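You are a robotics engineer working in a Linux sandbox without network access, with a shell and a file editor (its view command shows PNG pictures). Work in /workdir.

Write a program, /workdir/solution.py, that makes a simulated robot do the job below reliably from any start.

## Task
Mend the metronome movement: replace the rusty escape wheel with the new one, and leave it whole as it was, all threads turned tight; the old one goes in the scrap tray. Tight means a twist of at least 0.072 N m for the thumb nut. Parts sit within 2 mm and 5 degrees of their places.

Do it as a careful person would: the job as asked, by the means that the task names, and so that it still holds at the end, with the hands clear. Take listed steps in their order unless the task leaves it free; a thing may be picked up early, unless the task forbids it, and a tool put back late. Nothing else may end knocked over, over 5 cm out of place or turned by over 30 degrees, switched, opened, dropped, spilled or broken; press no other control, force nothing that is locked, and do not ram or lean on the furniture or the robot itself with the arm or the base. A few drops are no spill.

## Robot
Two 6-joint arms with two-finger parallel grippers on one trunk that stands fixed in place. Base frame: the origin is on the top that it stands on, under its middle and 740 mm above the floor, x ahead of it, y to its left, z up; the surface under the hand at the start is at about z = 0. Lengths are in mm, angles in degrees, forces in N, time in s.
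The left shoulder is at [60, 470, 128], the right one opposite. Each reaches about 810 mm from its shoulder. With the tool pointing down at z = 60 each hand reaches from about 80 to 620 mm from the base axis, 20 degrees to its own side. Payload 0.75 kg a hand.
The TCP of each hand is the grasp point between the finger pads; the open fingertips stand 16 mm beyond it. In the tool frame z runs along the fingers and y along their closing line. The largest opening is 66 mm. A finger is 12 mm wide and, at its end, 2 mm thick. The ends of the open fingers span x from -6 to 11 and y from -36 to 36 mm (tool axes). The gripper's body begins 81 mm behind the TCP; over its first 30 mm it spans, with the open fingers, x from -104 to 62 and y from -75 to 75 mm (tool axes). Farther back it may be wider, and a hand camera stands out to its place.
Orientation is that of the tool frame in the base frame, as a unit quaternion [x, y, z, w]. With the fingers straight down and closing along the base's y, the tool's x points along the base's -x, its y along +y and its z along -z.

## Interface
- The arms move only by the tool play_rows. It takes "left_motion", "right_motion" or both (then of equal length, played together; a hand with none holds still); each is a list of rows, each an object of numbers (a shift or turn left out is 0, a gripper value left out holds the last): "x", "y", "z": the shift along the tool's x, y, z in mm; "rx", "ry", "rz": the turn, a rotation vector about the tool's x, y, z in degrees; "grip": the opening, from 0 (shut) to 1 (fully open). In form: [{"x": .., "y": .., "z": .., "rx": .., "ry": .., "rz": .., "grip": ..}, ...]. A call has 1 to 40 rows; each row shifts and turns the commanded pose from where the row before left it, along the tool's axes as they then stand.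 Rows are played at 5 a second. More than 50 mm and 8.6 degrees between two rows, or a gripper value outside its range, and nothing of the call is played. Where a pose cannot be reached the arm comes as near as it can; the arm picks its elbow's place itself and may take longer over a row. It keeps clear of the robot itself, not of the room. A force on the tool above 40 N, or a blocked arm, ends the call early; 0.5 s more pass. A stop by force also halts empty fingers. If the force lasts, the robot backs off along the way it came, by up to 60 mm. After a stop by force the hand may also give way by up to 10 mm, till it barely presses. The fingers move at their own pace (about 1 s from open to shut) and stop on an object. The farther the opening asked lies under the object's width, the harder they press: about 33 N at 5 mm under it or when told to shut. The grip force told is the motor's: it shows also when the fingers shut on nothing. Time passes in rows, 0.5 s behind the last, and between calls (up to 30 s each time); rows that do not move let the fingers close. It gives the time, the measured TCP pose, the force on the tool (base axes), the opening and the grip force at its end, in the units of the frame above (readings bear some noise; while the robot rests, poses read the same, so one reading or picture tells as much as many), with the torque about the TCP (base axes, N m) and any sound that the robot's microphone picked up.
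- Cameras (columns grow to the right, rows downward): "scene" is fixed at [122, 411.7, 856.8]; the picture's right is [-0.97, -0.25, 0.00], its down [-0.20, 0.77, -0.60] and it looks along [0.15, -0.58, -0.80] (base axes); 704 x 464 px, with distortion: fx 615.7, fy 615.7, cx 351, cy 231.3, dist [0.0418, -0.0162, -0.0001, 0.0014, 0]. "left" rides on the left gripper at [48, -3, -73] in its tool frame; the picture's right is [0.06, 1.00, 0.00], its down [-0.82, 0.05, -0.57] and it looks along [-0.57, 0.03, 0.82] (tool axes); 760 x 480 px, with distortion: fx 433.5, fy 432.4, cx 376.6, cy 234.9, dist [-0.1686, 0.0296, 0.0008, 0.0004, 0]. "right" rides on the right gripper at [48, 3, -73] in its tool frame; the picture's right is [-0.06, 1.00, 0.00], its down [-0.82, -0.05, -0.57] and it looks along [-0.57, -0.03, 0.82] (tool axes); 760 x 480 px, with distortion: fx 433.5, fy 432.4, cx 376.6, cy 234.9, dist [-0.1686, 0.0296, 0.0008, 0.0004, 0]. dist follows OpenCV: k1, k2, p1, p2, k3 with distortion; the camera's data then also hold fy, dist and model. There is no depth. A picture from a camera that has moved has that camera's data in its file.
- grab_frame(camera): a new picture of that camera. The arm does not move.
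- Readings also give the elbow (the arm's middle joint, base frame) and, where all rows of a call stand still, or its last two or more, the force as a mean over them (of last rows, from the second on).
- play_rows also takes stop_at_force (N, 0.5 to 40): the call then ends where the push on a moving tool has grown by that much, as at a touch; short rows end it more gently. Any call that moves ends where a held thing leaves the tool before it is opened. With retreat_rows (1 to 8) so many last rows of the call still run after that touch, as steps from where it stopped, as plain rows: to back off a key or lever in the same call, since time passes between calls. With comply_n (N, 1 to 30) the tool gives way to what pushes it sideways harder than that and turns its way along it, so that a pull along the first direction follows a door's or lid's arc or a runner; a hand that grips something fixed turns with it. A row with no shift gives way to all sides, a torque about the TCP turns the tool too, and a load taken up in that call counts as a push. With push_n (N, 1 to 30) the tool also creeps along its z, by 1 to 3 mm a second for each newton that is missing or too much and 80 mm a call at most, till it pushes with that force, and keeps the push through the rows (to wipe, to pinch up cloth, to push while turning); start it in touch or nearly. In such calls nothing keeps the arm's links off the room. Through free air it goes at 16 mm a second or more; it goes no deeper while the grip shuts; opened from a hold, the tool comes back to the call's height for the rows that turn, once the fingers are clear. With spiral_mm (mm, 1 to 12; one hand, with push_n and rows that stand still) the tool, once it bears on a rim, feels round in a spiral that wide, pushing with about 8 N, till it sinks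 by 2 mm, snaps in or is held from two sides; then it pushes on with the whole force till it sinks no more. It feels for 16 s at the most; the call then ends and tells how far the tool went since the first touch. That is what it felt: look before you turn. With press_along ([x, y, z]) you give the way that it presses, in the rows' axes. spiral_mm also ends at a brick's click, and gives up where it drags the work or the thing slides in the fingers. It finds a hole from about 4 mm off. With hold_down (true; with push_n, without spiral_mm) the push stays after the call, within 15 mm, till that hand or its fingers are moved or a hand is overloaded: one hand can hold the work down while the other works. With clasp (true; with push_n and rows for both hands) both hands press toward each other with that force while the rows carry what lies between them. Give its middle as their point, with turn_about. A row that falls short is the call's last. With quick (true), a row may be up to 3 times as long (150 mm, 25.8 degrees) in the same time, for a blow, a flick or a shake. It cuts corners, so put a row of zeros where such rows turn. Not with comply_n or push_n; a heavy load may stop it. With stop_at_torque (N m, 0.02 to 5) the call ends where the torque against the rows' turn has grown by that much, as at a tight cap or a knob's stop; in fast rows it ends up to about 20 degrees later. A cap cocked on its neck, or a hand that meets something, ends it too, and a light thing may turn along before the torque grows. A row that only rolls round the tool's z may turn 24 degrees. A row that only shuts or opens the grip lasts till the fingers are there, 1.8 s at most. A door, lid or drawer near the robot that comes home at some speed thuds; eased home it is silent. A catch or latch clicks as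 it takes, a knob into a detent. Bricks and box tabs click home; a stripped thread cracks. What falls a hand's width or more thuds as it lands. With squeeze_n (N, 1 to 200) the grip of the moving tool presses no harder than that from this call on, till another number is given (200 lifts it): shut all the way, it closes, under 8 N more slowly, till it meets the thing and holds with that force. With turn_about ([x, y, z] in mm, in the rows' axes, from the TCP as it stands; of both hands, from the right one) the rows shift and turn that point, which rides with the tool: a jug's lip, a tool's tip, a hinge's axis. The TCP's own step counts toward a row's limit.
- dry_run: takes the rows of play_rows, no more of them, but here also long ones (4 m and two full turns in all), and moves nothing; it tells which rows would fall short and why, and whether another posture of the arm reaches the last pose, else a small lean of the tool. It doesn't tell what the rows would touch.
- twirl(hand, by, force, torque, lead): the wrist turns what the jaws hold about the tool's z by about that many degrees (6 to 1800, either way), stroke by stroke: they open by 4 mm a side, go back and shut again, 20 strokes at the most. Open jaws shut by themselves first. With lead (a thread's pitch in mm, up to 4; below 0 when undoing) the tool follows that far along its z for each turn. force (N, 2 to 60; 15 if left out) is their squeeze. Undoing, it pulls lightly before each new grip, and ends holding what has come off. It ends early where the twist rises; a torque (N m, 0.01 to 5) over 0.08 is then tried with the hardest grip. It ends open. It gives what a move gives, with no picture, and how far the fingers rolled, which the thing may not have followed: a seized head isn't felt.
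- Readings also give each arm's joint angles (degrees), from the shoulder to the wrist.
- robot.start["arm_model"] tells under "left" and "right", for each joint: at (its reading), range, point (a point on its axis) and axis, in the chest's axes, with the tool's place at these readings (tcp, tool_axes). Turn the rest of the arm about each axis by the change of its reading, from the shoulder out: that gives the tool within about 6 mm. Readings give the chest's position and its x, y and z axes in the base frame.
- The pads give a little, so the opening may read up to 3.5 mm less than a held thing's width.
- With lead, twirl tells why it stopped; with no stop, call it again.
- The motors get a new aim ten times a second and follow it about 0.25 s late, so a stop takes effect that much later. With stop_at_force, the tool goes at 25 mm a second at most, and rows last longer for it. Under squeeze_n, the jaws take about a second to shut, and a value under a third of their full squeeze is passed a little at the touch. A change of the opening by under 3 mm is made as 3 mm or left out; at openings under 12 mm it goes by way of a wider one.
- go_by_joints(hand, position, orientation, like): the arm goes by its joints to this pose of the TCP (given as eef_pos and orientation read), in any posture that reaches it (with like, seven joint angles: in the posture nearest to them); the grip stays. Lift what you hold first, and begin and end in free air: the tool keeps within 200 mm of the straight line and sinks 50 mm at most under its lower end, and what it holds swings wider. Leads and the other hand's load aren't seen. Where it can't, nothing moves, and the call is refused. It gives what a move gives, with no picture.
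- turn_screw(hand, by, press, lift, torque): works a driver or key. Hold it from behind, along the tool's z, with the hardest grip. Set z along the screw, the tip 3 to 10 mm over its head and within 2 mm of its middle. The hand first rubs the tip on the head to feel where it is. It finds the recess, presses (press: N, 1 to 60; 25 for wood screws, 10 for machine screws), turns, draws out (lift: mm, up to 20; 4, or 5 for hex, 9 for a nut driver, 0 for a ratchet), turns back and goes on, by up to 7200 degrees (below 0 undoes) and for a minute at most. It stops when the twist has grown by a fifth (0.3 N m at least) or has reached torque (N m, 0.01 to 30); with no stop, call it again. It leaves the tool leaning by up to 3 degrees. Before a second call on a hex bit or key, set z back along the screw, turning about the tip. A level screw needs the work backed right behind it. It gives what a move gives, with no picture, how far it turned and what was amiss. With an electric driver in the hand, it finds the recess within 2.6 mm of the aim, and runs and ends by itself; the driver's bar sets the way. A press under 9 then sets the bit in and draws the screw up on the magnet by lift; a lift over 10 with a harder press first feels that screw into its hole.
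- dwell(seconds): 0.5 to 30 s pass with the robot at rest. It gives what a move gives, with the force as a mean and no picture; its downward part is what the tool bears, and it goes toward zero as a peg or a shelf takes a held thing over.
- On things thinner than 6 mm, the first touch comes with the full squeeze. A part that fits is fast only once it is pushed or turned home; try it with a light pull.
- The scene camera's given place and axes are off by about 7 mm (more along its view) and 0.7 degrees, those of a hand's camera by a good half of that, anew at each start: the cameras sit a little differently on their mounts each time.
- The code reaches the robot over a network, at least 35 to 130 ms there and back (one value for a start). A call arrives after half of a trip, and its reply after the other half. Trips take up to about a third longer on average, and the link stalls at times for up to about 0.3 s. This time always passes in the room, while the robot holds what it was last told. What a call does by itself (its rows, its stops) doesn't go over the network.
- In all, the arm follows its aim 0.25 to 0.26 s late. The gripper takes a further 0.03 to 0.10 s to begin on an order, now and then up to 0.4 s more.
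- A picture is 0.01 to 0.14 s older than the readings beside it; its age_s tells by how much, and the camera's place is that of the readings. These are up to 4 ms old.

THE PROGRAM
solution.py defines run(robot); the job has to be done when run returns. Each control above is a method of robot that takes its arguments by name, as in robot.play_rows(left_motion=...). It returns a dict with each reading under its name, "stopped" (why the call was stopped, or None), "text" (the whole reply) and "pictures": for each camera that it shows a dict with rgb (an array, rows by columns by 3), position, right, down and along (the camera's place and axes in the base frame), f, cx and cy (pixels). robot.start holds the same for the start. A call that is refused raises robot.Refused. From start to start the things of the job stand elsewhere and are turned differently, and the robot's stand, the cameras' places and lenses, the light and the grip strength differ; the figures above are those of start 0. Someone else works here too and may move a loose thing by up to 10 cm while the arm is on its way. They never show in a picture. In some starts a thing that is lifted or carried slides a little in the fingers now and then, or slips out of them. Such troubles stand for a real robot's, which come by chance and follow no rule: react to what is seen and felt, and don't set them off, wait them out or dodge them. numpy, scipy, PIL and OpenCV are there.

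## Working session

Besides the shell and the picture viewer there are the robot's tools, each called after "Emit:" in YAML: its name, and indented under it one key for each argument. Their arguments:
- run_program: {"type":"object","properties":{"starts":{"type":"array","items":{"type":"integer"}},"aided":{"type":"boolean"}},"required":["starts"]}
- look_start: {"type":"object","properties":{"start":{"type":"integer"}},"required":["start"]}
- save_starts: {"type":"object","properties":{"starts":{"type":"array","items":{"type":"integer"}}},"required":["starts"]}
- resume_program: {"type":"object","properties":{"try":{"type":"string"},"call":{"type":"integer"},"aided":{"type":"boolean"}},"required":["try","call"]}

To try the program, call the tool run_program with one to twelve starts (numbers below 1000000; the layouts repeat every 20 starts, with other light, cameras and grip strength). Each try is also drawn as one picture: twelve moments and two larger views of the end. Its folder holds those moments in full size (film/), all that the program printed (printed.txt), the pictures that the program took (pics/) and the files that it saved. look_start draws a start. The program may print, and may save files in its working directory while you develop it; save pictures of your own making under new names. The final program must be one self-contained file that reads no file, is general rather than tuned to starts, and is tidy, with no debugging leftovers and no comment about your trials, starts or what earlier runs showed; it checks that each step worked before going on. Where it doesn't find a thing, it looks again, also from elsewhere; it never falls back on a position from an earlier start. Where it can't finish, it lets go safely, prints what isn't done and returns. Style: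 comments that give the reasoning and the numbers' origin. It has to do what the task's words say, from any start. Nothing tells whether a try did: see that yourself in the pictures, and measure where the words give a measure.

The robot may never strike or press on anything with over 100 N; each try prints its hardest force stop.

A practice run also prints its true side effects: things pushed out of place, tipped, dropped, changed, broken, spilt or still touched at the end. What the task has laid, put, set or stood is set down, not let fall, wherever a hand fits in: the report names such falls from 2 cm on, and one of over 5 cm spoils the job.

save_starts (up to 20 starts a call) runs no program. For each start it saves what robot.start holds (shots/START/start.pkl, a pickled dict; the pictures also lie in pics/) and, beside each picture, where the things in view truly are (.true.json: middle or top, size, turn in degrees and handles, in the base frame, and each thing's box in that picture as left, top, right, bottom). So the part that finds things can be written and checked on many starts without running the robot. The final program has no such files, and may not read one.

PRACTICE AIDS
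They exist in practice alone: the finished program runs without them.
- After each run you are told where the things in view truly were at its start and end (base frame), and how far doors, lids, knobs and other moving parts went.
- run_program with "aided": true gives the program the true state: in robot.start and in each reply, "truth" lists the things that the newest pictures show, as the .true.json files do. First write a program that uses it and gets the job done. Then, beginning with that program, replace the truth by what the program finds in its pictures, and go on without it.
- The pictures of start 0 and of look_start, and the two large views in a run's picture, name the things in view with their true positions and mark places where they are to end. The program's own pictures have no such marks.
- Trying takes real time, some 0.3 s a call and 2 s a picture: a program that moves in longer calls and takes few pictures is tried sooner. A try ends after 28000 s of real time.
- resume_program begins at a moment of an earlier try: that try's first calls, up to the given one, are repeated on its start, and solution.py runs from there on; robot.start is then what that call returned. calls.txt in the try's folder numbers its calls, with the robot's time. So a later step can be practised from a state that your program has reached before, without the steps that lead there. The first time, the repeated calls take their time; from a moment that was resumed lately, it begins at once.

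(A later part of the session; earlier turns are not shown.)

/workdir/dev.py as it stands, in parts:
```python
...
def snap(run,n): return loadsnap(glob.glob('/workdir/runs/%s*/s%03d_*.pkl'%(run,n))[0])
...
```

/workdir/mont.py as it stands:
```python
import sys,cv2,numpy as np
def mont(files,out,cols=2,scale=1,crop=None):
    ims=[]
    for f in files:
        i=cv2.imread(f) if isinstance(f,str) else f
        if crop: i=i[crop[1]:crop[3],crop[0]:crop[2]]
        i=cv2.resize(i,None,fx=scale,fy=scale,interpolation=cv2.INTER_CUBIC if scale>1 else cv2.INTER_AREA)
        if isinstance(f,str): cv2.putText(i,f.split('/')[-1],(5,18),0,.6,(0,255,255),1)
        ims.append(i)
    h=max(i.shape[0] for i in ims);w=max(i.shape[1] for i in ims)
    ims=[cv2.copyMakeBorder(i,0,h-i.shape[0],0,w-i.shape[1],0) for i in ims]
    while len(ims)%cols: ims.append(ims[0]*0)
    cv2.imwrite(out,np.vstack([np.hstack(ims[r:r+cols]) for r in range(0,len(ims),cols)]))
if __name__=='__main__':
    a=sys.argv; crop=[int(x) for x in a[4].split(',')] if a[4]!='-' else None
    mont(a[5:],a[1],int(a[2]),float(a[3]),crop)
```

```bash
cd /workdir && sed -n 261,500p parts/50*
```

```text
            part.turn += heading((inverse(T) @ fit.T)[:3, 0])
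        if part not in self.nuts:
            # On anything but its seat, a wheel or the plate would sit at least 2 mm higher.
            if part.lift > 1.5:
                part.pose, part.fitted = fit.T, False
                raise Trouble(f"{part.name} is not down on its seat")
            part.lift = 0.0

    def find(self, thing):
        """Finds a loose thing: first where it last was, then all about, with either arm."""
        centre = self.around if thing.pose is None else thing.middle
        if thing.pose is not None and self.examine(thing, centre):
            return
        for arm in [self.arm] + [arm for arm in self.arms if arm is not self.arm and not self.held]:
            self.use(arm)
            tried = []
            for picture in self.tour(thing, centre):
                for point in thing.suspects(picture)[:3]:
                    if all(norm(point - other) > 25 for other in tried):
                        tried.append(point)
                        if self.examine(thing, point):
                            return
        raise Trouble(f"{thing.name} is not to be found")

    def examine(self, thing, point):
        """Two close looks at the point, from sides where the movement does not hide it. True if the
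        thing is there."""
        arm, pictures = self.arm, []
        for turn in (40, -40, 100, -100, 150, -150):
            view = arm.viewing(point, TRAVEL + thing.radius, turn)
            if view is None or len(pictures) == 2:
                continue
            back = inverse(arm.place)
            aim, eye = carry(back, [point + 5 * UP]), carry(back, (view @ arm.calibration.mount())[:3, 3])
            self.things(thing)
            if self.movement.shape.distance(aim) < 8 or not self.movement.shape.hides(aim, eye, 5)[0]:
                self.travel(view, None if self.held else OPENING)
                pictures.append(self.look(thing, "examine"))
        if not pictures:
            return False
        ring = point + 5 * UP + rotation(np.outer(range(0, 360, 30), UP)) @ (thing.radius, 0, 0)
        pictures.sort(key=lambda picture: -np.sum(picture.shows(ring)))
        fit = self.identify(thing, pictures, point)
        log("examined", thing.name, point, fit.share, fit.shown, fit.T[:3, 3], tilt(fit.T), heading(fit.T[:3, 0]), thing.coloured(pictures, fit.T))
        others = [nut for nut in self.nuts if nut is not thing] if thing in self.nuts else []
        if fit.share < thing.share or any(norm(nut.middle - carry(fit.T, NUT.pivot)) < 9 for nut in others):
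            return False
        thing.pose = fit.T
        if thing in self.parts:
            at = inverse(arm.place) @ fit.T
            miss = at[:3, 3] - thing.home
            if norm(miss[:2]) < 2.5 and miss[2] < (5.5 if thing in self.nuts else 1.5) and tilt(at) < UPRIGHT:
                thing.fitted, thing.lift = True, max(miss[2], 0) * (thing in self.nuts)
        return True

    def identify(self, thing, pictures, point):
        """The best fit of the thing near the point: as it last lay, or in any way that it can lie, on
        the board, the table, the tray's floor or a level of the movement."""
        upright, toppled = (5, 2, 0.5, 6), (5, 3, 8, 8)
        grounds = [BOARD, 0, BOARD + TRAY_FLOOR] + [30, 45, PLATE_TOP] * (norm((point - self.around)[:2]) < 80)
        fit = NO_FIT
        if thing.pose is not None:
            fit = locate(pictures, thing.shape, thing.pose, upright if tilt(thing.pose) < 3 else toppled, 20, 3)
            fit = fit if thing.credible(pictures, fit) else NO_FIT
        for lean in thing.tilts:
            # A nut or a wheel fits fairly well the wrong way up too, so all its ways are compared.
            if len(thing.tilts) > 1 or fit.share < thing.share + 0.1:
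                fit = best([fit, thing.recognise(pictures, point, grounds, lean, toppled if lean else upright, 30)])
        if thing is self.plate and fit.shown and fit.share < 0.72:
            fit = best([fit, thing.aslant(pictures, fit.T, toppled)])
        return fit

    def free_spot(self, part, arms, away=0):
        """A point on the bare board, about this far away from the movement, with room for the part and
        the open fingers, that these arms reach. Room for the plate is kept while it is still to be parked."""
        bare, taken = np.zeros((2, *GROUND.shape[:2]), bool)
        points = GROUND.reshape(-1, 3)
        far = np.max([np.linalg.norm(points - arm.chain.points[0], axis=1) for arm in arms], axis=0)
        cost = np.where(far < 555, np.abs(np.linalg.norm(points - self.around, axis=1) - away) + 0.3 * far, np.inf)
        waiting = [self.plate] * (self.plate.fitted and self.old.fitted and part is not self.plate) + [part]
        for count, picture in enumerate(self.tour(None, self.around)):
            seen = bare_board(picture)
            bare, taken = bare | seen[0], taken | seen[1]
            room = CELL * cv2.distanceTransform(np.uint8(bare & ~taken), cv2.DIST_L2, 5).ravel()
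            for thing in waiting:
                size = 60 if thing is self.plate else 28
                costs = np.where(room > size, cost, np.inf)
                spot = points[costs.argmin()]
                if np.isfinite(costs.min()):
                    room = np.minimum(room, np.linalg.norm(points - spot, axis=1) - size)
                elif thing is part or count < 4:
                    break
            else:
                log("spot", part.name, count, spot)
                return spot
        raise Trouble(f"there is no room for {part.name}")

    # ---- Picking up and putting down

    def close(self, part):
        """Shuts the fingers on the part. They centre it, and square the plate's knob."""
        arm = self.arm
        arm.shut(part.squeeze)
        if not -3.5 < arm.width - part.width < 2:
            arm.open(part.width + 8)
            raise Trouble(f"the fingers missed {part.name}")
        hold = inverse(arm.tool) @ part.pose
        self.held, self.hold, part.fitted = part, shift(y=-carry(hold, part.grip)[1]) @ hold, False
        self.closed = self.hold

    def check_hold(self, picture):
        """Measures the held part in the fingers."""
        part, tool = self.held, self.arm.tool
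        if self.arm.width < part.width - 4:
            raise Trouble(f"{part.name} has slipped out")
        tight = locate([picture], part.shape, tool @ self.closed, (1, 0.3, 0.5, 3), 3)
        wide = locate([picture], part.shape, tool @ self.hold, (3, 3, 6, 3), 6, 3)
        log("hold", part.name, self.arm.width, "tight", tight.share, tight.shown, offset(inverse(tool @ self.closed) @ tight.T, part.grip), "wide", wide.share, offset(inverse(tool @ self.closed) @ wide.T, part.grip))
        part.pose = wide.T if wide.share > tight.share + 0.1 else tight.T
        self.hold = inverse(tool) @ part.pose

    def let_go(self):
        """Opens the fingers, and draws them back along their length."""
        arm, part = self.arm, self.held
        part.pose, self.held = arm.tool @ self.hold, None
        arm.open(part.width + 8)
        arm.toward(arm.tool @ shift(z=-24), speed=40)

    def grasps(self, part):
        """The costs and tool poses of the ways to take a loose part."""
        axis, leaning, turned = part.pose[:3, 2], tilt(part.pose), heading(part.pose[:3, 0])
        if not part.round:                  # square to the plate's knob, even if it lies aslant
            return [(cost + abs(pitch), part.grasp(turned + yaw, pitch, rotvec(swing(UP, axis))))
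                    for cost, yaw in enumerate(part.yaws) for pitch in (0, -4, 4, -8, 8, -16, 16, -24)]
        if leaning < UPRIGHT:               # best so that a wheel goes in turned as the old one was
            return [(2 * (k % 6 > 0) - pitch, part.grasp(turned + part.yaws[0] + 15 * k, pitch))
                    for k in range(24) for pitch in (0, -4, -8, -16, -24)]
        # A toppled part is taken across a diameter, best the level one, with the hand leaning halfway
        # toward its axis: the other half is made up in setting it down.
        return [(abs(pitch - min(leaning / 2, 36)) / 3 + abs(roll) / 2, part.grasp(way + yaw, side * pitch, roll * axis))
                for way in ([heading(axis)] if leaning < 172 else range(0, 360, 30))
                for yaw, side in ((0, 1), (180, -1)) for pitch in (36, 30, 20, 10, 0, -12, -24)
                for roll in ((0, -10, 10, -20, 20) if 45 < leaning < 135 else (0,))]

    def pick(self, part):
        """Picks up a loose part that has just been found."""
        def likeness(T):
            return sum((T[:3, 1] @ other[:3, 1]) ** 4 * (T[:3, 2] @ other[:3, 2]) ** 20 for other in part.failed)
        arm = self.arm
        # What spoilt a pick may be something unknown, such as a peg, so the next try comes from elsewhere.
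        goal = self.roomiest([(cost + 8 * likeness(T), T) for cost, T in self.grasps(part)], part)
        part.failed.append(goal)
        grasp = inverse(part.pose) @ goal
        self.travel(arm.within_reach(part.pose @ grasp @ shift(z=-32)), part.width + 9)
        for back, speed in ((9, 60), (0, 30)):
            fit = locate([self.look(part, "pick")], part.shape, part.pose, (3, 0.4, 0.4, 3), 5, 3)
            log("pick", part.name, fit.share, fit.shown, offset(inverse(part.pose) @ fit.T))
            if fit.share < 0.42:
                raise Trouble(f"{part.name} is not where it was")
            part.pose = fit.T
            arm.move(part.pose @ grasp @ shift(z=-back), speed)
        arm.settle(part.pose @ grasp, 0.7, 0.8)
        self.close(part)
        part.failed.clear()
        self.look(None, "held")
        arm.toward(shift(z=15) @ arm.tool, speed=30, free=False)

    def standing(self, tool, point):
        """The tool's pose, turned from this one by 38 degrees at most (its body must clear the board),
        that stands the held part upright on the point."""
        T = tool @ self.hold
        T = pose(rotation(unit(np.cross(T[:3, 2], UP)) * min(tilt(T), 38))) @ T
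        return shift(*point[:2] - T[:2, 3], point[2] - self.held.shape.lowest(T)) @ T @ inverse(self.hold)

    def above(self, points):
        """The tool's pose that holds the part 7 mm above the best of these points."""
        arm, options = self.arm, []
        for k, point in enumerate(points):
            for yaw in range(0, 360, 20):
                upright = self.standing(hand(point, yaw), point)
                goal = arm.within_reach(shift(z=7) @ upright, point)
                if goal is not None:
                    turn = norm(rotvec(goal[:3, :3] @ arm.tool[:3, :3].T))
                    cost = k / 4 + turn / 60 + angle_between(goal[:3, 2], upright[:3, 2])
                    if tilt(goal @ self.hold) > 30:     # it will lie, and be taken again from the other side
                        cost += 8 * (arm.solve(nudge((0, 0, 0, 0, 0, 180), point) @ goal) is None)
                    options.append((cost, goal))
        return self.roomiest(options, self.held)

    def carry_to(self, points, target=None):
        """Carries the held part across to above these points, and takes a picture."""
        goal = self.above(points)
        self.travel(self.arm.within_reach(shift(z=self.clear() - goal[2, 3]) @ goal))
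        return self.look(target, "carry")

    def put(self, points):
        """Sets the held part down on one of the points, which it has been carried to."""
        arm, above = self.arm, self.above(points)
        arm.move(above, 100)
        arm.settle(above, 2, 3)
        arm.sink(above[2, 3] - 5, 4)            # this far, only friction can hold the arm up
        arm.sink(above[2, 3] - 10, 1)
        self.let_go()

    def set_down(self, spot):
        self.carry_to([spot])
        self.put([spot])
```

```bash
cd /workdir && cat parts/60*; cat harness.py h1.py; cat dr sm
```

```text
# --------------------------------------------------------------------------------------
# The job.
# --------------------------------------------------------------------------------------

STROKE = 163.0      # degrees either side of the last joint's middle; it can turn by 175
PITCH = 0.7         # mm a turn, that of an M4 thread
THREAD = 4.0        # mm above its seat at which a nut rests on the start of its thread
LEAN = 25.0         # mm of reach that the hand gains by leaning some 7 degrees


class Job(Bench):
    """Each step can be begun again from whatever a mishap has left."""

    def __init__(self, robot):
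        super().__init__(robot)
        self.tight, self.scrapped = set(), False

    def mend(self):
        self.attempt(self.prepare)
        for part in (*self.nuts[::-1], self.plate):
            self.attempt(self.set_aside, part)
        self.attempt(self.scrap)
        for part in (self.new, self.plate, *self.nuts):
            self.attempt(self.refit, part)
        self.attempt(self.inspect)

    def attempt(self, step, *parts, tries=6):
        for count in range(1, tries + 1):
            try:
                log("STEP", step.__name__, *[p.name for p in parts], count, "t", self.arm.reply["t"])
                checkpoint(self, "_".join([step.__name__, *[str(self.parts.index(p)) for p in parts], str(count)]))
                if count > 1:
                    self.recover()
                return step(*parts)
            except Trouble as trouble:
                log("TROUBLE", trouble)
                if count == tries:
                    raise
                print(f"Trying again: {trouble}.")

    def recover(self):
        """Gets the hand clear, and takes stock."""
        arm, part = self.arm, self.held
        if part and arm.width < part.width - 4:
            part.pose, self.held = arm.tool @ self.hold, None
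            part.pose[2, 3] = BOARD
        if not self.held:
            arm.open(arm.width + 9)
        arm.calibration.jolt(2, 2)
        arm.friction.doubt(0.3)
        self.rise()
        if self.movement.pose is not None and not self.held:
            with suppress(Trouble):
                self.overlook(1)
        if self.movement.pose is None:
            self.find_movement()

    def over(self, part):
        """The point above a part's place in the movement that the hand must reach."""
        return carry(self.arm.place, (*(part.home + part.grip)[:2], HOVER))

    def prepare(self):
        """Nothing is taken apart before the new wheel and the tray have been seen."""
        if self.movement.pose is None:
            self.arm = self.arms[1]
            self.use(self.arms[0])
        self.use(self.arm_for(*((self.over(nut), 0) for nut in self.nuts)))
        self.find(self.tray)
        self.find(self.new)

    # ---- Taking apart

    def set_aside(self, part):
        """Takes a nut or the plate off, and parks it on the board."""
        if not part.fitted and not self.held:
            self.find(part)
            if not part.fitted and part.shape.lowest(part.pose) < BOARD + 6 and (part.round or tilt(part.pose) < 4):
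                return                              # it has come to lie beside the movement
        if part.fitted:
            self.use(self.arm_for((self.over(part), 0)))
            if part in self.nuts:
                self.unscrew(part)
        spot = self.free_spot(part, [self.arm])
        if not self.held:
            self.draw(part) if part.fitted else self.pick(part)
        self.set_down(spot)

    def reach_for(self, part, yaw, across):
        """Brings the open fingers about a part in the movement."""
        arm = self.arm
        self.assembly()
        self.travel(shift(z=22) @ part.grasp(yaw), part.width + 8)
        self.sight(part)
        arm.move(shift(z=9) @ part.grasp(yaw), 40)
        arm.settle(shift(z=8) @ part.grasp(yaw), across + 0.3, 1.5)
        self.sight()
        arm.move(part.grasp(yaw), 20)
        arm.settle(part.grasp(yaw), across, 0.8)

    def yaw_over(self, part):
        """The first of the part's yaws that the wrist can take there, its middle one for a nut."""
        arm, point = self.arm, self.over(part)
        if part in self.nuts:
            return arm.bearing(point)
        yaws = [heading(arm.place[:3, 0]) + yaw for yaw in part.yaws]
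        return next(yaw for yaw in yaws if abs(wrap(yaw - arm.bearing(point))) < 155)

    def draw(self, part):
        """Lifts a part straight off its pin."""
        arm = self.arm
        self.reach_for(part, self.yaw_over(part), 0.7)
        rise = part.tip + 4 - part.home[2] - part.lift
        self.close(part)
        self.look(None, "held")
        start = arm.tool
        for height in np.linspace(0, rise, int(rise / 12) + 2)[1:]:
            arm.move(shift(z=height) @ start, 15, free=False)
        if arm.tool[2, 3] - start[2, 3] < rise / 3:         # friction alone costs up to 6 mm of the rise
            arm.move(start, 15, free=False)
            self.held, part.fitted = None, True
            raise Trouble(f"{part.name} is held fast")
        arm.calibration.jolt(0.5, 0.5)
        arm.calibration.jolt(0.2, 0.2, Calibration.PLAY)
        self.sight()

    def regrip(self, nut, roll):
        """Opens the fingers, rolls them round the nut, and measures its height."""
        arm = self.arm
        arm.open(nut.width + 8)
        arm.twist(carry(arm.place, nut.home), roll)
        arm.calibration.jolt(0.2, 0.3)
        self.sight(nut)
        yaw = arm.yaw_for(nut.middle, roll)
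        if norm(arm.miss(nut.grasp(yaw), PAD)[:2]) > 4:         # a sideways move might push the nut
            self.reach_for(nut, yaw, 1.2)
        arm.settle(nut.grasp(yaw), 1.2, 1, PAD)

    def turn(self, nut, roll, squeeze, **options):
        """Grips the nut and turns it. Gives the degrees turned, and whether its torque ended the turn."""
        arm = self.arm
        arm.shut(squeeze)
        if abs(arm.width - nut.width + 0.5) > 3:
            raise Trouble(f"the fingers missed {nut.name}")
        before = arm.roll
        stopped = not arm.twist(carry(arm.place, nut.home), roll, free=False, **options)
        nut.lift = np.clip(nut.lift + (arm.roll - before) / 360 * PITCH, 0, THREAD)
        log("turn", nut.name, before, arm.roll, stopped, "w", arm.width, arm.reply[arm.side + "_grip_force"], arm.reply[arm.side + "_ft_torque"])
        return abs(arm.roll - before), stopped

    def unscrew(self, nut):
        """Turns a nut by a good turn more than its thread is long, and until it is seen at its end."""
        arm = self.arm
        self.reach_for(nut, arm.yaw_for(self.over(nut), -STROKE), 1.2)
        left = THREAD - nut.lift + 0.9
        for _ in range(16):
            seen = nut.lift > THREAD - 0.9
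            left -= self.turn(nut, STROKE, 28 if nut.lift < 1 else nut.squeeze)[0] / 360 * PITCH
            left = max(left, 0 if seen else 0.1, THREAD - nut.lift)
            if left <= 0:
                return arm.open(nut.width + 8)
            self.regrip(nut, -STROKE)
        raise Trouble(f"{nut.name} does not come loose")

    def bring(self, part, destination, slack):
        """Gets the part into a hand that reaches the destination with this slack. If no one arm
        reaches both, or a part that is to be fitted lies on its side, it is stood on the board in between."""
        def fit_to_go(T):
            return self.arm.spare(destination()) + slack > 3 and (part is self.old or tilt(T) < UPRIGHT)

        def stage():
            # A leaning hand needs some 170 mm of room beside the movement.
            return self.free_spot(part, [self.arm] if fit_to_go(np.eye(4)) else self.arms, 170)
        for _ in range(5):
            spot = None
            if not self.held:
                if not part.fitted:
                    self.find(part)
                if part.fitted and part is not self.old:
                    return                          # it has fallen onto its pin
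                source = (self.over(part), 0) if part.fitted else (carry(part.pose, part.grip) + PAD[2] * UP, LEAN)
                arm = self.arm_for(source, (destination(), slack))
                if arm is not self.arm:
                    self.use(arm)
                    continue
                spot = None if fit_to_go(part.pose) else stage()
                self.draw(part) if part.fitted else self.pick(part)
            if spot is None and fit_to_go(pose(DOWN) @ self.hold):
                return
            self.set_down(stage() if spot is None else spot)
        raise Trouble(f"{part.name} cannot be taken up as it must")

    def in_tray(self):
        """Finds the tray and looks into it. However the wheel lies, it covers over 200 mm2 with its colour."""
        self.find(self.tray)
        if self.old.fitted or self.held:
            return False
        picture = self.arm.look()
        cells = carry(self.tray.pose, np.mgrid[-46:47, -36:37, TRAY_RIM:TRAY_RIM + 1].reshape(3, -1).T)
        u, v = picture.project(cells[picture.shows(cells)]).round().astype(int).T
        log("in tray", picture.mask(rust)[v, u].sum(), len(u))
        return picture.mask(rust)[v, u].sum() > 130

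    def scrap(self):
        """Sets the rusty wheel down in the tray, 22 mm or more from its walls."""
        def spots():
            return carry(self.tray.pose, [(0, 0, TRAY_FLOOR)] + [(*c, TRAY_FLOOR) for c in box(0, 0, 24, 14)])

        def destination():
            return max(spots() + 31 * UP, key=self.arm.spare)
        self.scrapped = self.in_tray()
        if not self.scrapped:
            self.bring(self.old, destination, 2 * LEAN)
            fit = locate([self.carry_to(spots(), self.tray)], TRAY, self.tray.pose, (3, 1, 0.5, 2), 12)
            log("tray", fit.share, fit.shown, offset(inverse(self.tray.pose) @ fit.T))
            if fit.share < 0.5:
                raise Trouble("the scrap tray is not where it was")
            self.tray.pose = fit.T
            self.put(spots())
            self.scrapped = self.in_tray()
        if not self.scrapped:
            raise Trouble("the rusty wheel is not in the tray")

    # ---- Putting together

    def refit(self, part):
        if not part.fitted:
            self.bring(part, lambda: self.over(part), 0)
        if self.held:
            self.thread(part)
        if part in self.nuts:
            self.screw_down(part)

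    def thread(self, part):
        """Sets the held part over its pin and lowers it. The pin's cone guides it in from 1 mm off;
        if it lands on the tip, it is lifted and tried again, in the end a little to each side."""
        arm = self.arm
        yaw = arm.yaw_for(self.over(part), STROKE) if part in self.nuts else self.yaw_over(part)

        def goal(height, aside=(0, 0)):
            place = carry(arm.place, (*part.home[:2], height)) + rotation((0, 0, yaw)) @ (*aside, 0)
            if part.round:
                return self.standing(hand(place, yaw), place)
            return pose(arm.place[:3, :3], place) @ inverse(self.hold)

        def astray():
            return (inverse(arm.place) @ arm.tool @ self.hold)[:3, 3] - part.home
        if part is self.plate:                      # it hides what is under it, so look from beside
            self.travel(max((goal(part.tip + 14) @ shift(y=y) for y in (-95, 95)), key=lambda T: arm.spare(T[:3, 3])))
            arm.calibration.jolt(0.5, 0.5)
            self.sight()
        self.travel(goal(part.tip + 12))
        self.sight()
        for aside in ((0, 0), (0, 0), (0, 0), (0.9, 0), (-0.9, 0), (0, 0.9), (0, -0.9), (1.7, 0), (-1.7, 0)):
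            arm.move(goal(part.tip + 3.5, aside), 30)
            self.sight()
            arm.settle(arm.raised(goal(part.tip, aside), 2), 0.35, 0.9, self.hold[:3, 3])
            log("hover", part.name, aside, astray() + part.home * UP - part.tip * UP)
            if arm.sink(goal(part.tip - 3.5)[2, 3]) and norm(astray()[:2]) < 1.8 + norm(aside):
                break
            log("blocked", astray() + part.home * UP - part.tip * UP)
            arm.calibration.jolt(0.3, 0.2)
        else:
            raise Trouble(f"{part.name} does not go on its pin")
        rest = part.home[2] + THREAD * (part in self.nuts)
        for height in np.arange(part.tip - 8, rest + 1.5, -8):
            arm.move(goal(height, aside), 12, free=False)
        arm.sink(goal(rest - 2.5)[2, 3])
        log("rest", part.name, astray())
        if astray()[2] + part.home[2] > rest + 2:
            raise Trouble(f"{part.name} does not go down its pin")
        part.lift = rest - part.home[2]
        if part in self.nuts:
            self.held, part.fitted = None, True     # the fingers stay shut for the first turn
            self.turn(part, -STROKE, 10, press=0.7, stop_at_torque=0.05)
            return
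        self.let_go()
        part.fitted = True
        arm.calibration.jolt(0.5, 0.5)
        if part is self.plate:
            for each in self.arms:
                each.calibration.jolt(0.6, 0.5, Calibration.PLAY)
            self.overlook(3)
        self.sight(part)

    def screw_down(self, nut):
        """Runs the nut down with a light grip, and makes the last two turns slowly with a firm one, up
        to 1.6 times the 0.072 N m asked. It is tight once a fresh grip meets that torque at once. A
        grip of 28 N slips at about 0.19 N m, before the thread comes to harm."""
        arm = self.arm
        if norm(carry(arm.tool, PAD) - carry(arm.place @ self.seat(nut), nut.grip)) > 5:
            self.use(self.arm_for((self.over(nut), 0)))
            arm = self.arm
            self.reach_for(nut, arm.yaw_for(self.over(nut), STROKE), 1.2)
        seated = 0
        for _ in range(16):
            self.regrip(nut, STROKE)
            if nut.lift > 1.5:
                self.turn(nut, -STROKE, 10, press=0.7, stop_at_torque=0.05)
                continue
            seated += nut.lift < 0.7
            turned, stopped = self.turn(nut, -STROKE, 28, pace=6, stop_at_torque=0.115)
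            # A weak hand slips before the stop's torque, yet above the one asked.
            if seated and stopped and turned < 40 or seated > 3:
                self.tight.add(nut)
                arm.calibration.jolt(0.2, 0.2, Calibration.PLAY)
                return arm.open(nut.width + 8)
        raise Trouble(f"{nut.name} does not run down")

    def inspect(self):
        """A last look at the tray, and at the nuts. If they are down, so are the plate and the wheel."""
        for nut in self.nuts:
            if nut.fitted:
                self.travel(self.arm.viewing(self.over(nut) + (PLATE_TOP - HOVER) * UP, TRAVEL), OPENING)
                self.sight(nut)
            if not nut.fitted or nut.lift > 1.0:
                self.tight.discard(nut)
                self.refit(nut)
                raise Trouble(f"{nut.name} was not seated")
        self.scrap()

    def undone(self):
        items = [f"{part.name} is not fitted" for part in (self.new, self.plate) if not part.fitted]
        items += [f"{nut.name} is not tightened" for nut in self.nuts if nut not in self.tight]
        return items + ["the rusty wheel is not known to be in the tray"] * (not self.scrapped)

    def leave(self):
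        """Sets down what is held, and takes the hand away."""
        if self.held:
            self.set_down(self.free_spot(self.held, [self.arm]))
        self.arm.open(self.arm.width + 9)
        self.park()


def run(robot):
    job = Job(robot)
    for step in (job.mend, lambda: job.attempt(job.leave, tries=3)):
        try:
            step()
        except Trouble as trouble:
            print(f"Giving up: {trouble}.")
    print("Not done: " + "; ".join(job.undone()) + "." if job.undone() else "The movement is mended.")

# ---- practice harness: lets go on purpose, to exercise the recoveries
_truth={'now':[]}
class Spy:
    def __init__(s,r): s.__dict__['r']=r
    def __getattr__(s,k): return getattr(s.r,k)
    def grab_frame(s,**k):
        o=s.r.grab_frame(**k); _truth['now']=o.get('truth') or []; return o
def told(name):
    key={'thu':'thumb nut','fro':'front plate','rus':'rusty','new':'new wheel','scr':'tray'}[name.replace('the ','')[:3]]
    return [(t.get('centre'),t.get('tilt'),t.get('yaw')) for t in _truth['now'] if key in t.get('name','') and 'centre' in t]
_ex=Bench.examine
def _examine(self,thing,point):
    r=_ex(self,thing,point); log('TRUTH',r,told(thing.name)); return r
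Bench.examine=_examine
def slip(job):
    arm=job.arm; log('SLIP',job.held.name,'at',(inverse(arm.place)@arm.tool@job.hold)[:3,3])
    arm.send([{"grip":float((job.held.width+12)/OPENING)}]); arm.send([{"grip":0.0}])
def trial(job,part,where,rng):
    state={'n':0}
    def dropping(part):
        if part.fitted and part is not job.old and state['n']: log('OUTCOME on its pin'); return
        job.bring(part,lambda: job.over(part),0)
        if part.fitted:
            if state['n']: log('OUTCOME on its pin'); return
            if part in job.nuts: job.unscrew(part)
            job.draw(part)
        if state['n']==0:
            state['n']=1; arm=job.arm
            home=carry(arm.place,part.home)
            if where in('board','tilted','lost'):
                a=rng.uniform(60,200); p=carry(arm.place,(0,0,0))+rotation((0,0,a))@(rng.uniform(85,115),0,0); p[0]=max(p[0],225); p[2]=KNOB_TOP+7
            elif where=='hover': p=home+np.r_[rng.normal(0,1.5,2),0]; p[2]=part.tip+rng.uniform(3,12)
            elif where=='edge': p=carry(arm.place,(rng.choice([-1,1])*rng.uniform(26,46),rng.uniform(-20,20),0)); p[2]=KNOB_TOP+7
            else: p=home+np.r_[rng.normal(0,15,2),0]; p[2]=KNOB_TOP+7
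            yaw=job.yaw_over(part)
            goal=job.standing(hand(p,yaw),p) if part.round else pose(arm.place[:3,:3],p)@inverse(job.hold)
            if where in('tilted','lost'): goal=shift(z=8)@arm.leaned(goal,p,rng.uniform(20,35) if part.round else 12,rng.uniform(-15,15))
            job.travel(arm.within_reach(goal))
            slip(job)
            if where=='lost': job.hold=inverse(arm.tool)@shift(70,60)@arm.tool@job.hold
            raise Trouble('SLIP '+where)
        log('OUTCOME held',told(part.name))
    job.attempt(dropping,part,tries=4)
def begin(robot):
    job=Job(Spy(robot)); rng=np.random.default_rng(int(abs(robot.start['left_eef_pos'][0]*1000+robot.start['right_eef_pos'][1]*77)))
    return job,rng
def run(robot):
    job,rng=begin(robot)
    x=[t['centre'][0] for t in robot.start['truth'] if t['name']=='new wheel'][0]
    try:
        job.attempt(job.prepare)
        if round(x) in (215,203,243):
            nut=job.nuts[int(rng.integers(3))]
            job.attempt(job.set_aside,nut)
            for where in ('edge','tilted','edge','hover','edge','over','edge','hover'): trial(job,nut,where,rng)
            job.attempt(job.refit,nut)
        else:
            for part in job.nuts[::-1]: job.attempt(job.set_aside,part)
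            for where in ('hover','board','over','hover','edge','over','hover','tilted'): trial(job,job.plate,where,rng)
            job.attempt(job.set_aside,job.plate)
            for where in ('hover','over','hover','over'): trial(job,job.old,where,rng)
            job.attempt(job.scrap)
    except Trouble as t: print('gave up',t)
#!/bin/bash
# drop-test summary: ./dr RUNDIR [from] [count]
sed -n '/^STEP dropping/,$p' runs/$1/log.txt | grep -E "^(SLIP|TROUBLE|examined|TRUTH|OUTCOME|blocked|rest|pick|spot)" | sed -E 's/thumb nut/n/; s/the new wheel/new/; s/the front plate/pl/; s/np.float64//g; s/ +/ /g; s/([0-9]\.[0-9])[0-9]*( |\]|$)/\1@\2/g' | sed -E 's/@//g; s/\.0([],)])/\1/g; s/\(\[(279|321|281), -?[0-9]+, 66\], 0, -9[01]\),? ?//g; s/^pick (n .|new|pl) ([0-9.]+) [0-9]+ .*/pick \2/; s/\[ /[/g' | tr '\n' ';' | sed -E 's/;(SLIP [a-z])/\n\1/g; s/TROUBLE SLIP //g; s/examined /ex /g; s/TRUTH //g' | tail -n +${2:-1} | head -${3:-40} | cut -c1-${4:-900}; echo
#!/bin/bash
# short summary of a run's logs
for d in runs/$1*/; do echo "== $d"; grep -E "^(STEP|TROUBLE|blocked|hover|rest)" $d/log.txt | sed -E 's/thumb nut /n/; s/the front plate/pl/; s/the new wheel/new/; s/^STEP //; s/ t ([0-9]+)\.[0-9]/@\1/; s/ +/ /g; s/\(0, 0\) //' | tr '\n' ';' | cut -c1-${2:-1500}; echo; done
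```

```bash
cd /workdir && ls runs | tail -12; ./dr 032_start2 1 40 1200; ls runs/032_start2 | grep -v '^s[0-9]' | head -40
```

```text
029_start31
029_start37
030_start2
030_start8
031_start13
031_start2
031_start5
031_start8
032_start17
032_start18
032_start2
032_start5
ex n 3 [226.2 100.4 22.8] 0.8 166 [225.3 100.9 13.1] 0.0 0.0 0.9;True [([224, 100, 19], 0, -99), ];pick 0.7;pick 0.6
SLIP n 3 at [-30.9 -11.0 80.4];edge;ex n 3 [272.3 60.3 24. ] 0.5 96 [288.6 28.3 66.8] 85.9 141.6 0.9;False [([202, 62, 19], 180, -114), ];ex n 3 [276. -64. 13.] 0.0 0 [0. 0. 0.] 0.0 0.0 0.0;False [([202, 62, 19], 180, -114), ];ex n 3 [368. 212. 13.] 0.0 0 [0. 0. 0.] 0.0 0.0 0.0;False [([202, 62, 19], 180, -114), ];ex n 3 [204. 60. 13.] 0.7 222 [203.9 63.3 23.4] 179.0 -79.9 1.0;True [([202, 62, 19], 180, -114), ];spot n 3 1 [264. 238. 13.];pick 0.7;pick 0.6;ex n 3 [257.9 228.6 20] 0.6 186 [261.5 242.2 20] 97.4 61.8 1.0;True [([257, 236, 20], 90, -29), ];spot n 3 1 [216. 234. 13.];pick 0.5;pick 0.5;ex n 3 [207.9 231.7 24.1] 0.6 165 [211.7 236.4 12.9] 0.0 0.0 0.9;True [([210, 236, 19], 0, 17), ];pick 0.7;pick 0.7;OUTCOME held [([211, 236, 19], 0, 22), ]
SLIP n 3 at [-49.6 104.7 87.4];tilted;ex n 3 [248.6 178.3 23] 0.7 221 [269.6 157.2 24.5] 179.6 159.9 1.0;True [([268, 156, 19], 180, 16), ];spot n 3 1 [264. 234. 13.];pick 0.6;pick 0.5;ex n 3 [271.7 243.9 18.7] 0.6 189 [262.4 232.1 20.8] 101.9 128.0 1.0;True [([266, 235, 20], 90, -50), ];spot n 3 1 [218. 234. 13.];pick 0.4;pick 0.5;ex n 3 [224.1 239.9 22.5] 0.6 166 [219.2 238.4 12.7] 0.0 0.0 0.9;True [([218, 237, 19], 0, -93), ];pick 0.8;pick 0.7;OUTCOME held [([218, 237, 19], 0, -93), ]
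SLIP n 3 at [30.2 16.3 78.8];edge;ex n 3 [332.1 86.9 24. ] 0.5 69 [319. 75.8 68.2] 91.5 -1.7 0.9;True [([424, 135, 20], 90, -75), ];spot n 3 1 [262. 236. 13.];pick 0.6;pick 0.7;TROUBLE stopped in row 9 (left hand): the held thing left the tool; the commanded pose is now the measured one;ex n 3 [288.7 136.8 16.4] 0.8 104 [263.3 139.0 60.2] 0.0 -0.0 1.0;False [([262, 138, 66], 0, -83), ([424, 135, 20], 90, -75), ([273, 62, 66], 0, -83)];ex n 3 [290. -136. 13.] 0.4 189 [304.0 -140.9 22.9] 89.3 -134.2 0.9;False [([262, 138, 66], 0, -83), ([424, 135, 20], 90, -75), ([273, 62, 66], 0, -83)];ex n 3 [278. -64. 13.] 0.0 0 [0. 0. 0.] 0.0 0.0 0.0;False [([262, 138, 66], 0, -83), ([424, 135, 20], 90, -75), ([273, 62, 66], 0, -83)];ex n 3 [304. 210. 13.] 0.3 160 [314.6 168.0 26.7 ] 94.1 -117.7 0.6;False [([262, 138, 66], 0, -83), ([424, 135, 20], 90, -75), ([273, 62, 66], 0, -83)];ex n 3 [298. 308. 13.] 0.0 0 [0. 0. 0.] 0.0 0.0 0.0;False [([262, 138, 66], 0, -83), ([424, 135, 20], 90, -75), ([273, 62, 66], 0, -83)];ex n 3 [244. 210. 13.] 0.0 0 [0. 0. 0.] 0.0 0.0 0.0;False [([262, 138, 66], 0, -83), ([424, 135, 20], 90, -75), ([273, 62, 66], 0, -83)];ex n 3 [370. 208. 13.] 0.0 0 [0. 0. 0.] 0.0 0
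SLIP n 3 at [21. 36.3 78.5];hover;ex n 3 [305.2 142.7 24. ] 0.5 165 [314.4 132.0 65.7] 85.5 161.9 1.0;False [([261, 138, 66], 0, -83), ([305, 134, 67], 90, 7), ([273, 62, 66], 0, -83)];ex n 3 [302. 210. 13.] 0.4 105 [319.7 163.4 25.9] 110.7 -79.7 0.7;False [([261, 138, 66], 0, -83), ([305, 134, 67], 90, 7), ([273, 62, 66], 0, -83)];ex n 3 [242. 210. 13.] 0.0 0 [0. 0. 0.] 0.0 0.0 0.0;False [([261, 138, 66], 0, -83), ([305, 134, 67], 90, 7), ([273, 62, 66], 0, -83)];ex n 3 [356. -122. 13.] 0.4 184 [343.3 -156.9 23.2] 108.8 -120.2 0.8;False [([261, 138, 66], 0, -83), ([305, 134, 67], 90, 7), ([273, 62, 66], 0, -83)];ex n 3 [260. 282. 13.] 0.0 0 [0. 0. 0.] 0.0 0.0 0.0;False [([261, 138, 66], 0, -83), ([305, 134, 67], 90, 7), ([273, 62, 66], 0, -83)];ex n 3 [368. 210. 13.] 0.0 0 [0. 0. 0.] 0.0 0.0 0.0;False [([261, 138, 66], 0, -83), ([305, 134, 67], 90, 7), ([273, 62, 66], 0, -83)];ex n 3 [276. -64. 13.] 0.0 0 [0. 0. 0.] 0.0 0.0 0.0;False [([261, 138, 66], 0, -83), ([305, 134, 67], 90, 7), ([273, 62, 66], 0, -83)];ex n 3 [454. -114. 13.] 0.4 184 [466.9 -166.5 26.7] 88.6 42.5 0.8;False [([261, 138, 66], 0, -83), ([305, 134, 67], 90, 7), ([273, 62, 66], 0, -83)];ex n 3 [484. 388. 13.] 0.

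calls.txt
ck_dropping_2_1.pkl
ck_dropping_2_2.pkl
ck_dropping_2_3.pkl
ck_dropping_2_4.pkl
ck_prepare_1.pkl
ck_set_aside_2_1.pkl
film
film.png
log.txt
pics
printed.txt
solution.py
```

```bash
cd /workdir && cat dev.py t5.py t6.py | head -150; grep -n -E "^(SLIP|examined|snap)" runs/032_start2/log.txt | awk '/SLIP n|SLIP thumb/{c++} c>=3' | head -24
```

```text
import glob,pickle,sys,time
for f in sorted(glob.glob('/workdir/parts/[0-8]*.py')): exec(compile(open(f).read(),f,'exec'))
from mont import mont
np.set_printoptions(precision=2,suppress=True,linewidth=200)
def log(*a): pass
def overlay(pic,items,box=None,s=2):
    box=box or (0,0,pic.width,pic.height); x0,y0,x1,y1=[int(v) for v in box]; x0=max(x0,0);y0=max(y0,0)
    im=cv2.resize(pic.rgb[y0:y1,x0:x1,::-1],None,fx=s,fy=s,interpolation=cv2.INTER_CUBIC)
    for shape,T in items:
        pts,px,n=pic.visible(shape,T)
        if len(pts)==0: continue
        g,st=pic.nearest_edges(px,n,2)
        for (u,v),a,b in zip(px,g,st):
            cv2.circle(im,(int(((u-x0+.5)*s-.5)*16),int(((v-y0+.5)*s-.5)*16)),14,(0,255,0) if b>0 and abs(a)<1 else (255,0,255),-1,cv2.LINE_AA,4)
    return im
def around(pic,point,r,s,items=()):
    c=pic.project(np.array([point],float))[0]; c=np.clip(c,r,(pic.width-r,pic.height-r)); return overlay(pic,items,(c[0]-r,c[1]-r,c[0]+r,c[1]+r),s)
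def loadsnap(f):
    d=pickle.load(open(f,'rb')); rgb=cv2.imdecode(d['png'],1)
    p=Picture(dict(rgb=rgb,f=d['focal'][0],fy=d['focal'][1],cx=d['centre'][0],cy=d['centre'][1],dist=d['dist']),d['eye'],[(finger_solids(d['w']),d['tool'])])
    p.d=d; p.tool=d['tool']; p.place=d['place']; p.file=f; return p
def snaps(run,pat='*'): return [loadsnap(f) for f in sorted(glob.glob(f'/workdir/runs/{run if run[-1]!="/" else run[:-1]}{"*" if run[-1]!="/" else ""}/s[0-9]*_{pat}.pkl'))]
def snap(run,n): return loadsnap(glob.glob('/workdir/runs/%s*/s%03d_*.pkl'%(run,n))[0])
def crop(p,box,s): return overlay(p,[],box,s)
# replays every logged "examined" through identify, with the tray as the only other blocker
from dev import *
import re
class R: pass
r=R(); r.start=pickle.load(open('shots/4/start.pkl','rb')); j=Job(r)
names={t.name:t for t in j.parts+[j.tray]}
for run in sys.argv[1:]:
    ns=[]; tray=None; out=[]
    for l in open(f'runs/{run}/log.txt'):
        m=re.match(r'snap (\d+) examine',l)
        if m: ns.append(int(m[1]))
        if l.startswith('examined'):
            name=re.match(r'examined (.*?) \[',l)[1]; pt=np.array(re.findall(r'\[(.*?)\]',l)[0].split(),float)
            ps=[loadsnap(glob.glob(f'runs/{run}/s{n:03d}_*')[0]) for n in ns]; ns=[]
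            t=names[name]; t.pose=None; j.around=carry(ps[0].place,FRAME.pivot)
            for p in ps: p.blockers+=[(FRAME,p.place)]+([(TRAY,tray)] if tray is not None and t is not j.tray else [])
            f=j.identify(t,ps,pt)
            if t is j.tray: tray=f.T
            out.append(f"{ps[0].file[-15:-12]} {name.split()[1][:3]} {f.share:.2f}/{f.shown}/c{t.coloured(ps,f.T):.2f} {f.T[:3,3].round().astype(int)} t{tilt(f.T):.0f}" if f.shown else f"{ps[0].file[-15:-12]} -")
    print(run,re.sub(' +',' ','; '.join(out)))
# replays the plate's examine pairs after a drop
from dev import *
import re
class R: pass
r=R(); r.start=pickle.load(open('shots/4/start.pkl','rb')); j=Job(r)
for run in sys.argv[1:]:
    ns=[]; k=0; on=False
    for l in open(f'runs/{run}/log.txt'):
        m=re.match(r'snap (\d+) examine',l)
        if m: ns.append(int(m[1]))
        if l.startswith('SLIP the front'): on=True
        if l.startswith('examined'):
            if on and k<5 and 'front' in l:
                k+=1; pt=np.array(re.findall(r'\[(.*?)\]',l)[0].split(),float)
                ps=[snap(run,n) for n in ns]; t=j.plate; t.pose=None; j.around=carry(ps[0].place,FRAME.pivot)
                for p in ps: p.blockers+=[(FRAME,p.place)]
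                t0=time.time(); f=j.identify(t,ps,pt)
                print(run,ns,f'{f.share:.2f}/{f.shown}',f.T[:3,3].round(),f't{tilt(f.T):.0f} h{heading(f.T[:3,0]):.0f}',round(time.time()-t0),'s')
                if k==1: cv2.imwrite(f'v_{run}.png',np.hstack([around(p,pt,150,1.5,[(PLATE,f.T)]) for p in ps]))
            ns=[]
476:SLIP thumb nut 3 at [30.25 16.31 78.88]
485:snap 86 m
488:snap 87 examine
490:snap 88 examine
491:examined thumb nut 3 [332.18  86.91  24.  ] 0.573 69 [319.    75.86  68.24] 91.589 -1.706 0.98571426
494:snap 89 tour
496:snap 90 tour
501:snap 91 pick
504:snap 92 pick
509:snap 93 held
521:snap 94 m
524:snap 95 tour
527:snap 96 m
530:snap 97 m
533:snap 98 examine
535:snap 99 examine
536:examined thumb nut 3 [288.73 136.83  16.45] 0.874 104 [263.35 139.08  60.29] 0.055 -0.003 1.0
539:snap 100 tour
541:snap 101 examine
543:snap 102 examine
544:examined thumb nut 3 [ 290. -136.   13.] 0.479 189 [ 304.04 -140.97   22.97] 89.369 -134.27 0.9417989
547:snap 103 examine
549:snap 104 examine
550:examined thumb nut 3 [278. -64.  13.] 0.0 0 [0. 0. 0.] 0.0 0.0 0.0
```

```bash
cd /workdir && ./dr 032_start17 1 40 1500; ./dr 032_start5 1 40 700
```

```text
ex n 1 [219.1 -59.5 22.5] 0.7 166 [219.0 -60.7 13.3] 0.1 0.0 0.9;True [([222, -59, 19], 0, -58)];pick 0.8;pick 0.7
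SLIP n 1 at [-29.4 11.7 79.4];edge;ex n 1 [267.5 -20.3 24. ] 0.4 182 [273.4 -5.9 67.5] 87.5 -178.7 0.8;False [([177, -43, 7], 90, 83)];ex n 1 [298. 110. 13.] 0.0 0 [0. 0. 0.] 0.0 0.0 0.0;False [([177, -43, 7], 90, 83)];ex n 1 [238. 110. 13.] 0.0 0 [0. 0. 0.] 0.0 0.0 0.0;False [([177, -43, 7], 90, 83)];ex n 1 [362. 108. 13.] 0.0 0 [0. 0. 0.] 0.0 0.0 0.0;False [([177, -43, 7], 90, 83)];ex n 1 [274. -166. 13.] 0.7 83 [244.0 -152.2 7.7] 92.2 -177.8 0.6;True [([177, -43, 7], 90, 83)];spot n 1 2 [260. -200. 13.];pick 0.4;TROUBLE n 1 is not where it was;ex n 1 [255.0 -151.2 7.3] 0.6 94 [245.0 -156.7 16.1] 91.0 -179.7 0.7;True [([177, -43, 7], 90, 83)];spot n 1 2 [258. -200. 13.];pick 0.3;TROUBLE n 1 is not where it was;ex n 1 [256.0 -156.7 15.9] 0.4 121 [245.1 -159.5 16.2] 93.0 178.7 0.6;False [([177, -43, 7], 90, 83)];ex n 1 [498. -56. 13.] 0.0 0 [0. 0. 0.] 0.0 0.0 0.0;False [([177, -43, 7], 90, 83)];ex n 1 [274. -166. 13.] 0.4 89 [248.7 -149.2 14.4] 82.8 -97.8 0.7;False [([177, -43, 7], 90, 83)];ex n 1 [346. -360. 13.] 0.0 0 [0. 0. 0.] 0.0 0.0 0.0;False [([177, -43, 7], 90, 83)];ex n 1 [290. -336. 13.] 0.5 93 [243.1 -160.7 16.4] 93.7 179.4 1.0;False [([177, -43, 7], 90, 83)];ex n 1 [288. -248. 13.] 0.5 122 [242.9 -153.3 12.6] 91.2 -179.3 0.9;False [([177, -43, 7], 90, 83)];ex n 1 [498. -98. 13.] 0.0 0 [0. 0. 0.] 0.0 0.0 0.0;False [([177, -43, 7], 90, 83)];ex n 1 [498. -134. 13.] 0.0 0 [0. 0. 0.] 0.0 0.0 0.0;False [([177, -43, 7], 90, 83)];ex n 1 [360. 102. 13.] 0.0 0 [0. 0. 0.] 0.

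SLIP pl at [0.9 1.8 77.4];hover;OUTCOME held [([300, 71, 78], 1, -90)]
SLIP pl at [-79.5 -24.3 78. ];board;ex pl [225.3 48.1 14.9 ] 0.8 1073 [226.3 48.5 13.5] 0.3 0.7 0.9;True [([221, 46, 21], 0, -90)];pick 0.8;pick 0.8;OUTCOME held [([221, 46, 21], 0, -90)]
SLIP pl at [-0.3 -9.8 81.4];over;ex pl [303.7 64.6 14.9 ] 0.0 0 [0. 0. 0.] 0.0 0.0 0.0;False [([370, 60, 21], 0, -90)];ex pl [384. 64. 13.] 0.7 896 [375.3 64.6 10.9] 0.1 0.6 0.9;True [([370, 60, 21], 0, -90)];pick 0.7;pick 0.8;OUTCOME held [([370, 60, 21], 0, -90)]
SLIP pl at [-1.1 0.3 70.7];hover;OUTCOME held [([370, 60, 21], 0, -90)]
SLIP pl at [41.9 -17.3 85.3];edge;ex pl [347.4 56.5 14.9 ] 0.7 1046 [362.4 59.6 23.2] 23.9 0.7 0.9;True [([360, 55, 32], 25, -90)];spot pl 1 [366. 278. 13.];pick 0.7;pick 0.7;ex pl [364.2 278.2 14.5] 0.8 1105 [364.8 278.7 12.2] 0.9 -20.0 0.9;True [([362, 274, 21], 0, -111)];pick 0.8;pick 0.8;OUTCOME held [([362, 274, 21], 0, -111)]
SLIP pl at [7.9 24.1 80.3];over;TROUBLE the movement is not to be seen;TROUBLE the movement is not to be seen;TROUBLE the movement is not to be seen;
```

```bash
cd /workdir && grep -n -E "^(SLIP|examined|snap)" runs/032_start17/log.txt | awk '/SLIP thumb/{c++} c>=1' | head -24 | cut -c1-150; grep -n -E "^(SLIP|examined|snap)" runs/032_start2/log.txt | awk '/SLIP thumb/{c++} c>=4' | head -6 | cut -c1-150;  grep -n -E "^(SLIP|examined|snap|movement)" runs/032_start5/log.txt | awk '/SLIP the/{c++} c>=6' | head -16 | cut -c1-150
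```

```text
238:SLIP thumb nut 1 at [-29.43  11.78  79.44]
247:snap 42 m
250:snap 43 examine
252:snap 44 examine
253:examined thumb nut 1 [267.51 -20.3   24.  ] 0.494 182 [273.43  -5.92  67.58] 87.551 -178.776 0.8176796
256:snap 45 tour
258:snap 46 examine
260:snap 47 examine
261:examined thumb nut 1 [298. 110.  13.] 0.0 0 [0. 0. 0.] 0.0 0.0 0.0
264:snap 48 examine
266:snap 49 examine
267:examined thumb nut 1 [238. 110.  13.] 0.0 0 [0. 0. 0.] 0.0 0.0 0.0
270:snap 50 examine
272:snap 51 examine
273:examined thumb nut 1 [362. 108.  13.] 0.0 0 [0. 0. 0.] 0.0 0.0 0.0
276:snap 52 tour
278:snap 53 examine
280:snap 54 examine
281:examined thumb nut 1 [ 274. -166.   13.] 0.701 83 [ 244.09 -152.29    7.75] 92.248 -177.82 0.6785714
284:snap 55 tour
286:snap 56 tour
288:snap 57 tour
293:snap 58 pick
301:snap 59 m
697:SLIP thumb nut 3 at [21.   36.36 78.58]
706:snap 139 m
709:snap 140 examine
711:snap 141 examine
712:examined thumb nut 3 [305.2  142.75  24.  ] 0.543 165 [314.45 132.02  65.79] 85.593 161.959 1.0
715:snap 142 tour
694:SLIP the front plate at [ 7.9  24.17 80.38]
703:snap 95 m
706:snap 96 tour
707:movement? [340.  36.  13.] 0.352 1127 [305.78  73.56   0.22]
709:snap 97 tour
710:movement? [362.  36.  13.] 0.338 1102 [301.97  83.25  10.87]
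712:snap 98 tour
713:movement? [346.  30.  13.] 0.0 0 [0. 0. 0.]
715:snap 99 tour
716:movement? [372. 114.  13.] 0.0 0 [0. 0. 0.]
718:snap 100 tour
719:movement? [300.  32.  13.] 0.0 0 [0. 0. 0.]
721:snap 101 tour
722:movement? [312.  36.  13.] 0.42 836 [304.99  73.9    0.17]
724:snap 102 tour
726:snap 103 tour
```

```bash
cd /workdir && cat > v.py <<'E'
from dev import *
ims=[]
for run,ns in (('032_start17',(45,52,53,54)),('032_start2',(140,141)),('032_start5',(95,96)),('032_start17',(43,))):
    for n in ns: ims.append(cv2.resize(snap(run,n).rgb[...,::-1],None,fx=.8,fy=.8,interpolation=cv2.INTER_AREA))
cv2.imwrite('v.png',np.vstack([np.hstack(ims[i:i+3]) for i in (0,3,6)]))
E
python v.py
```

```text
(no output)
```

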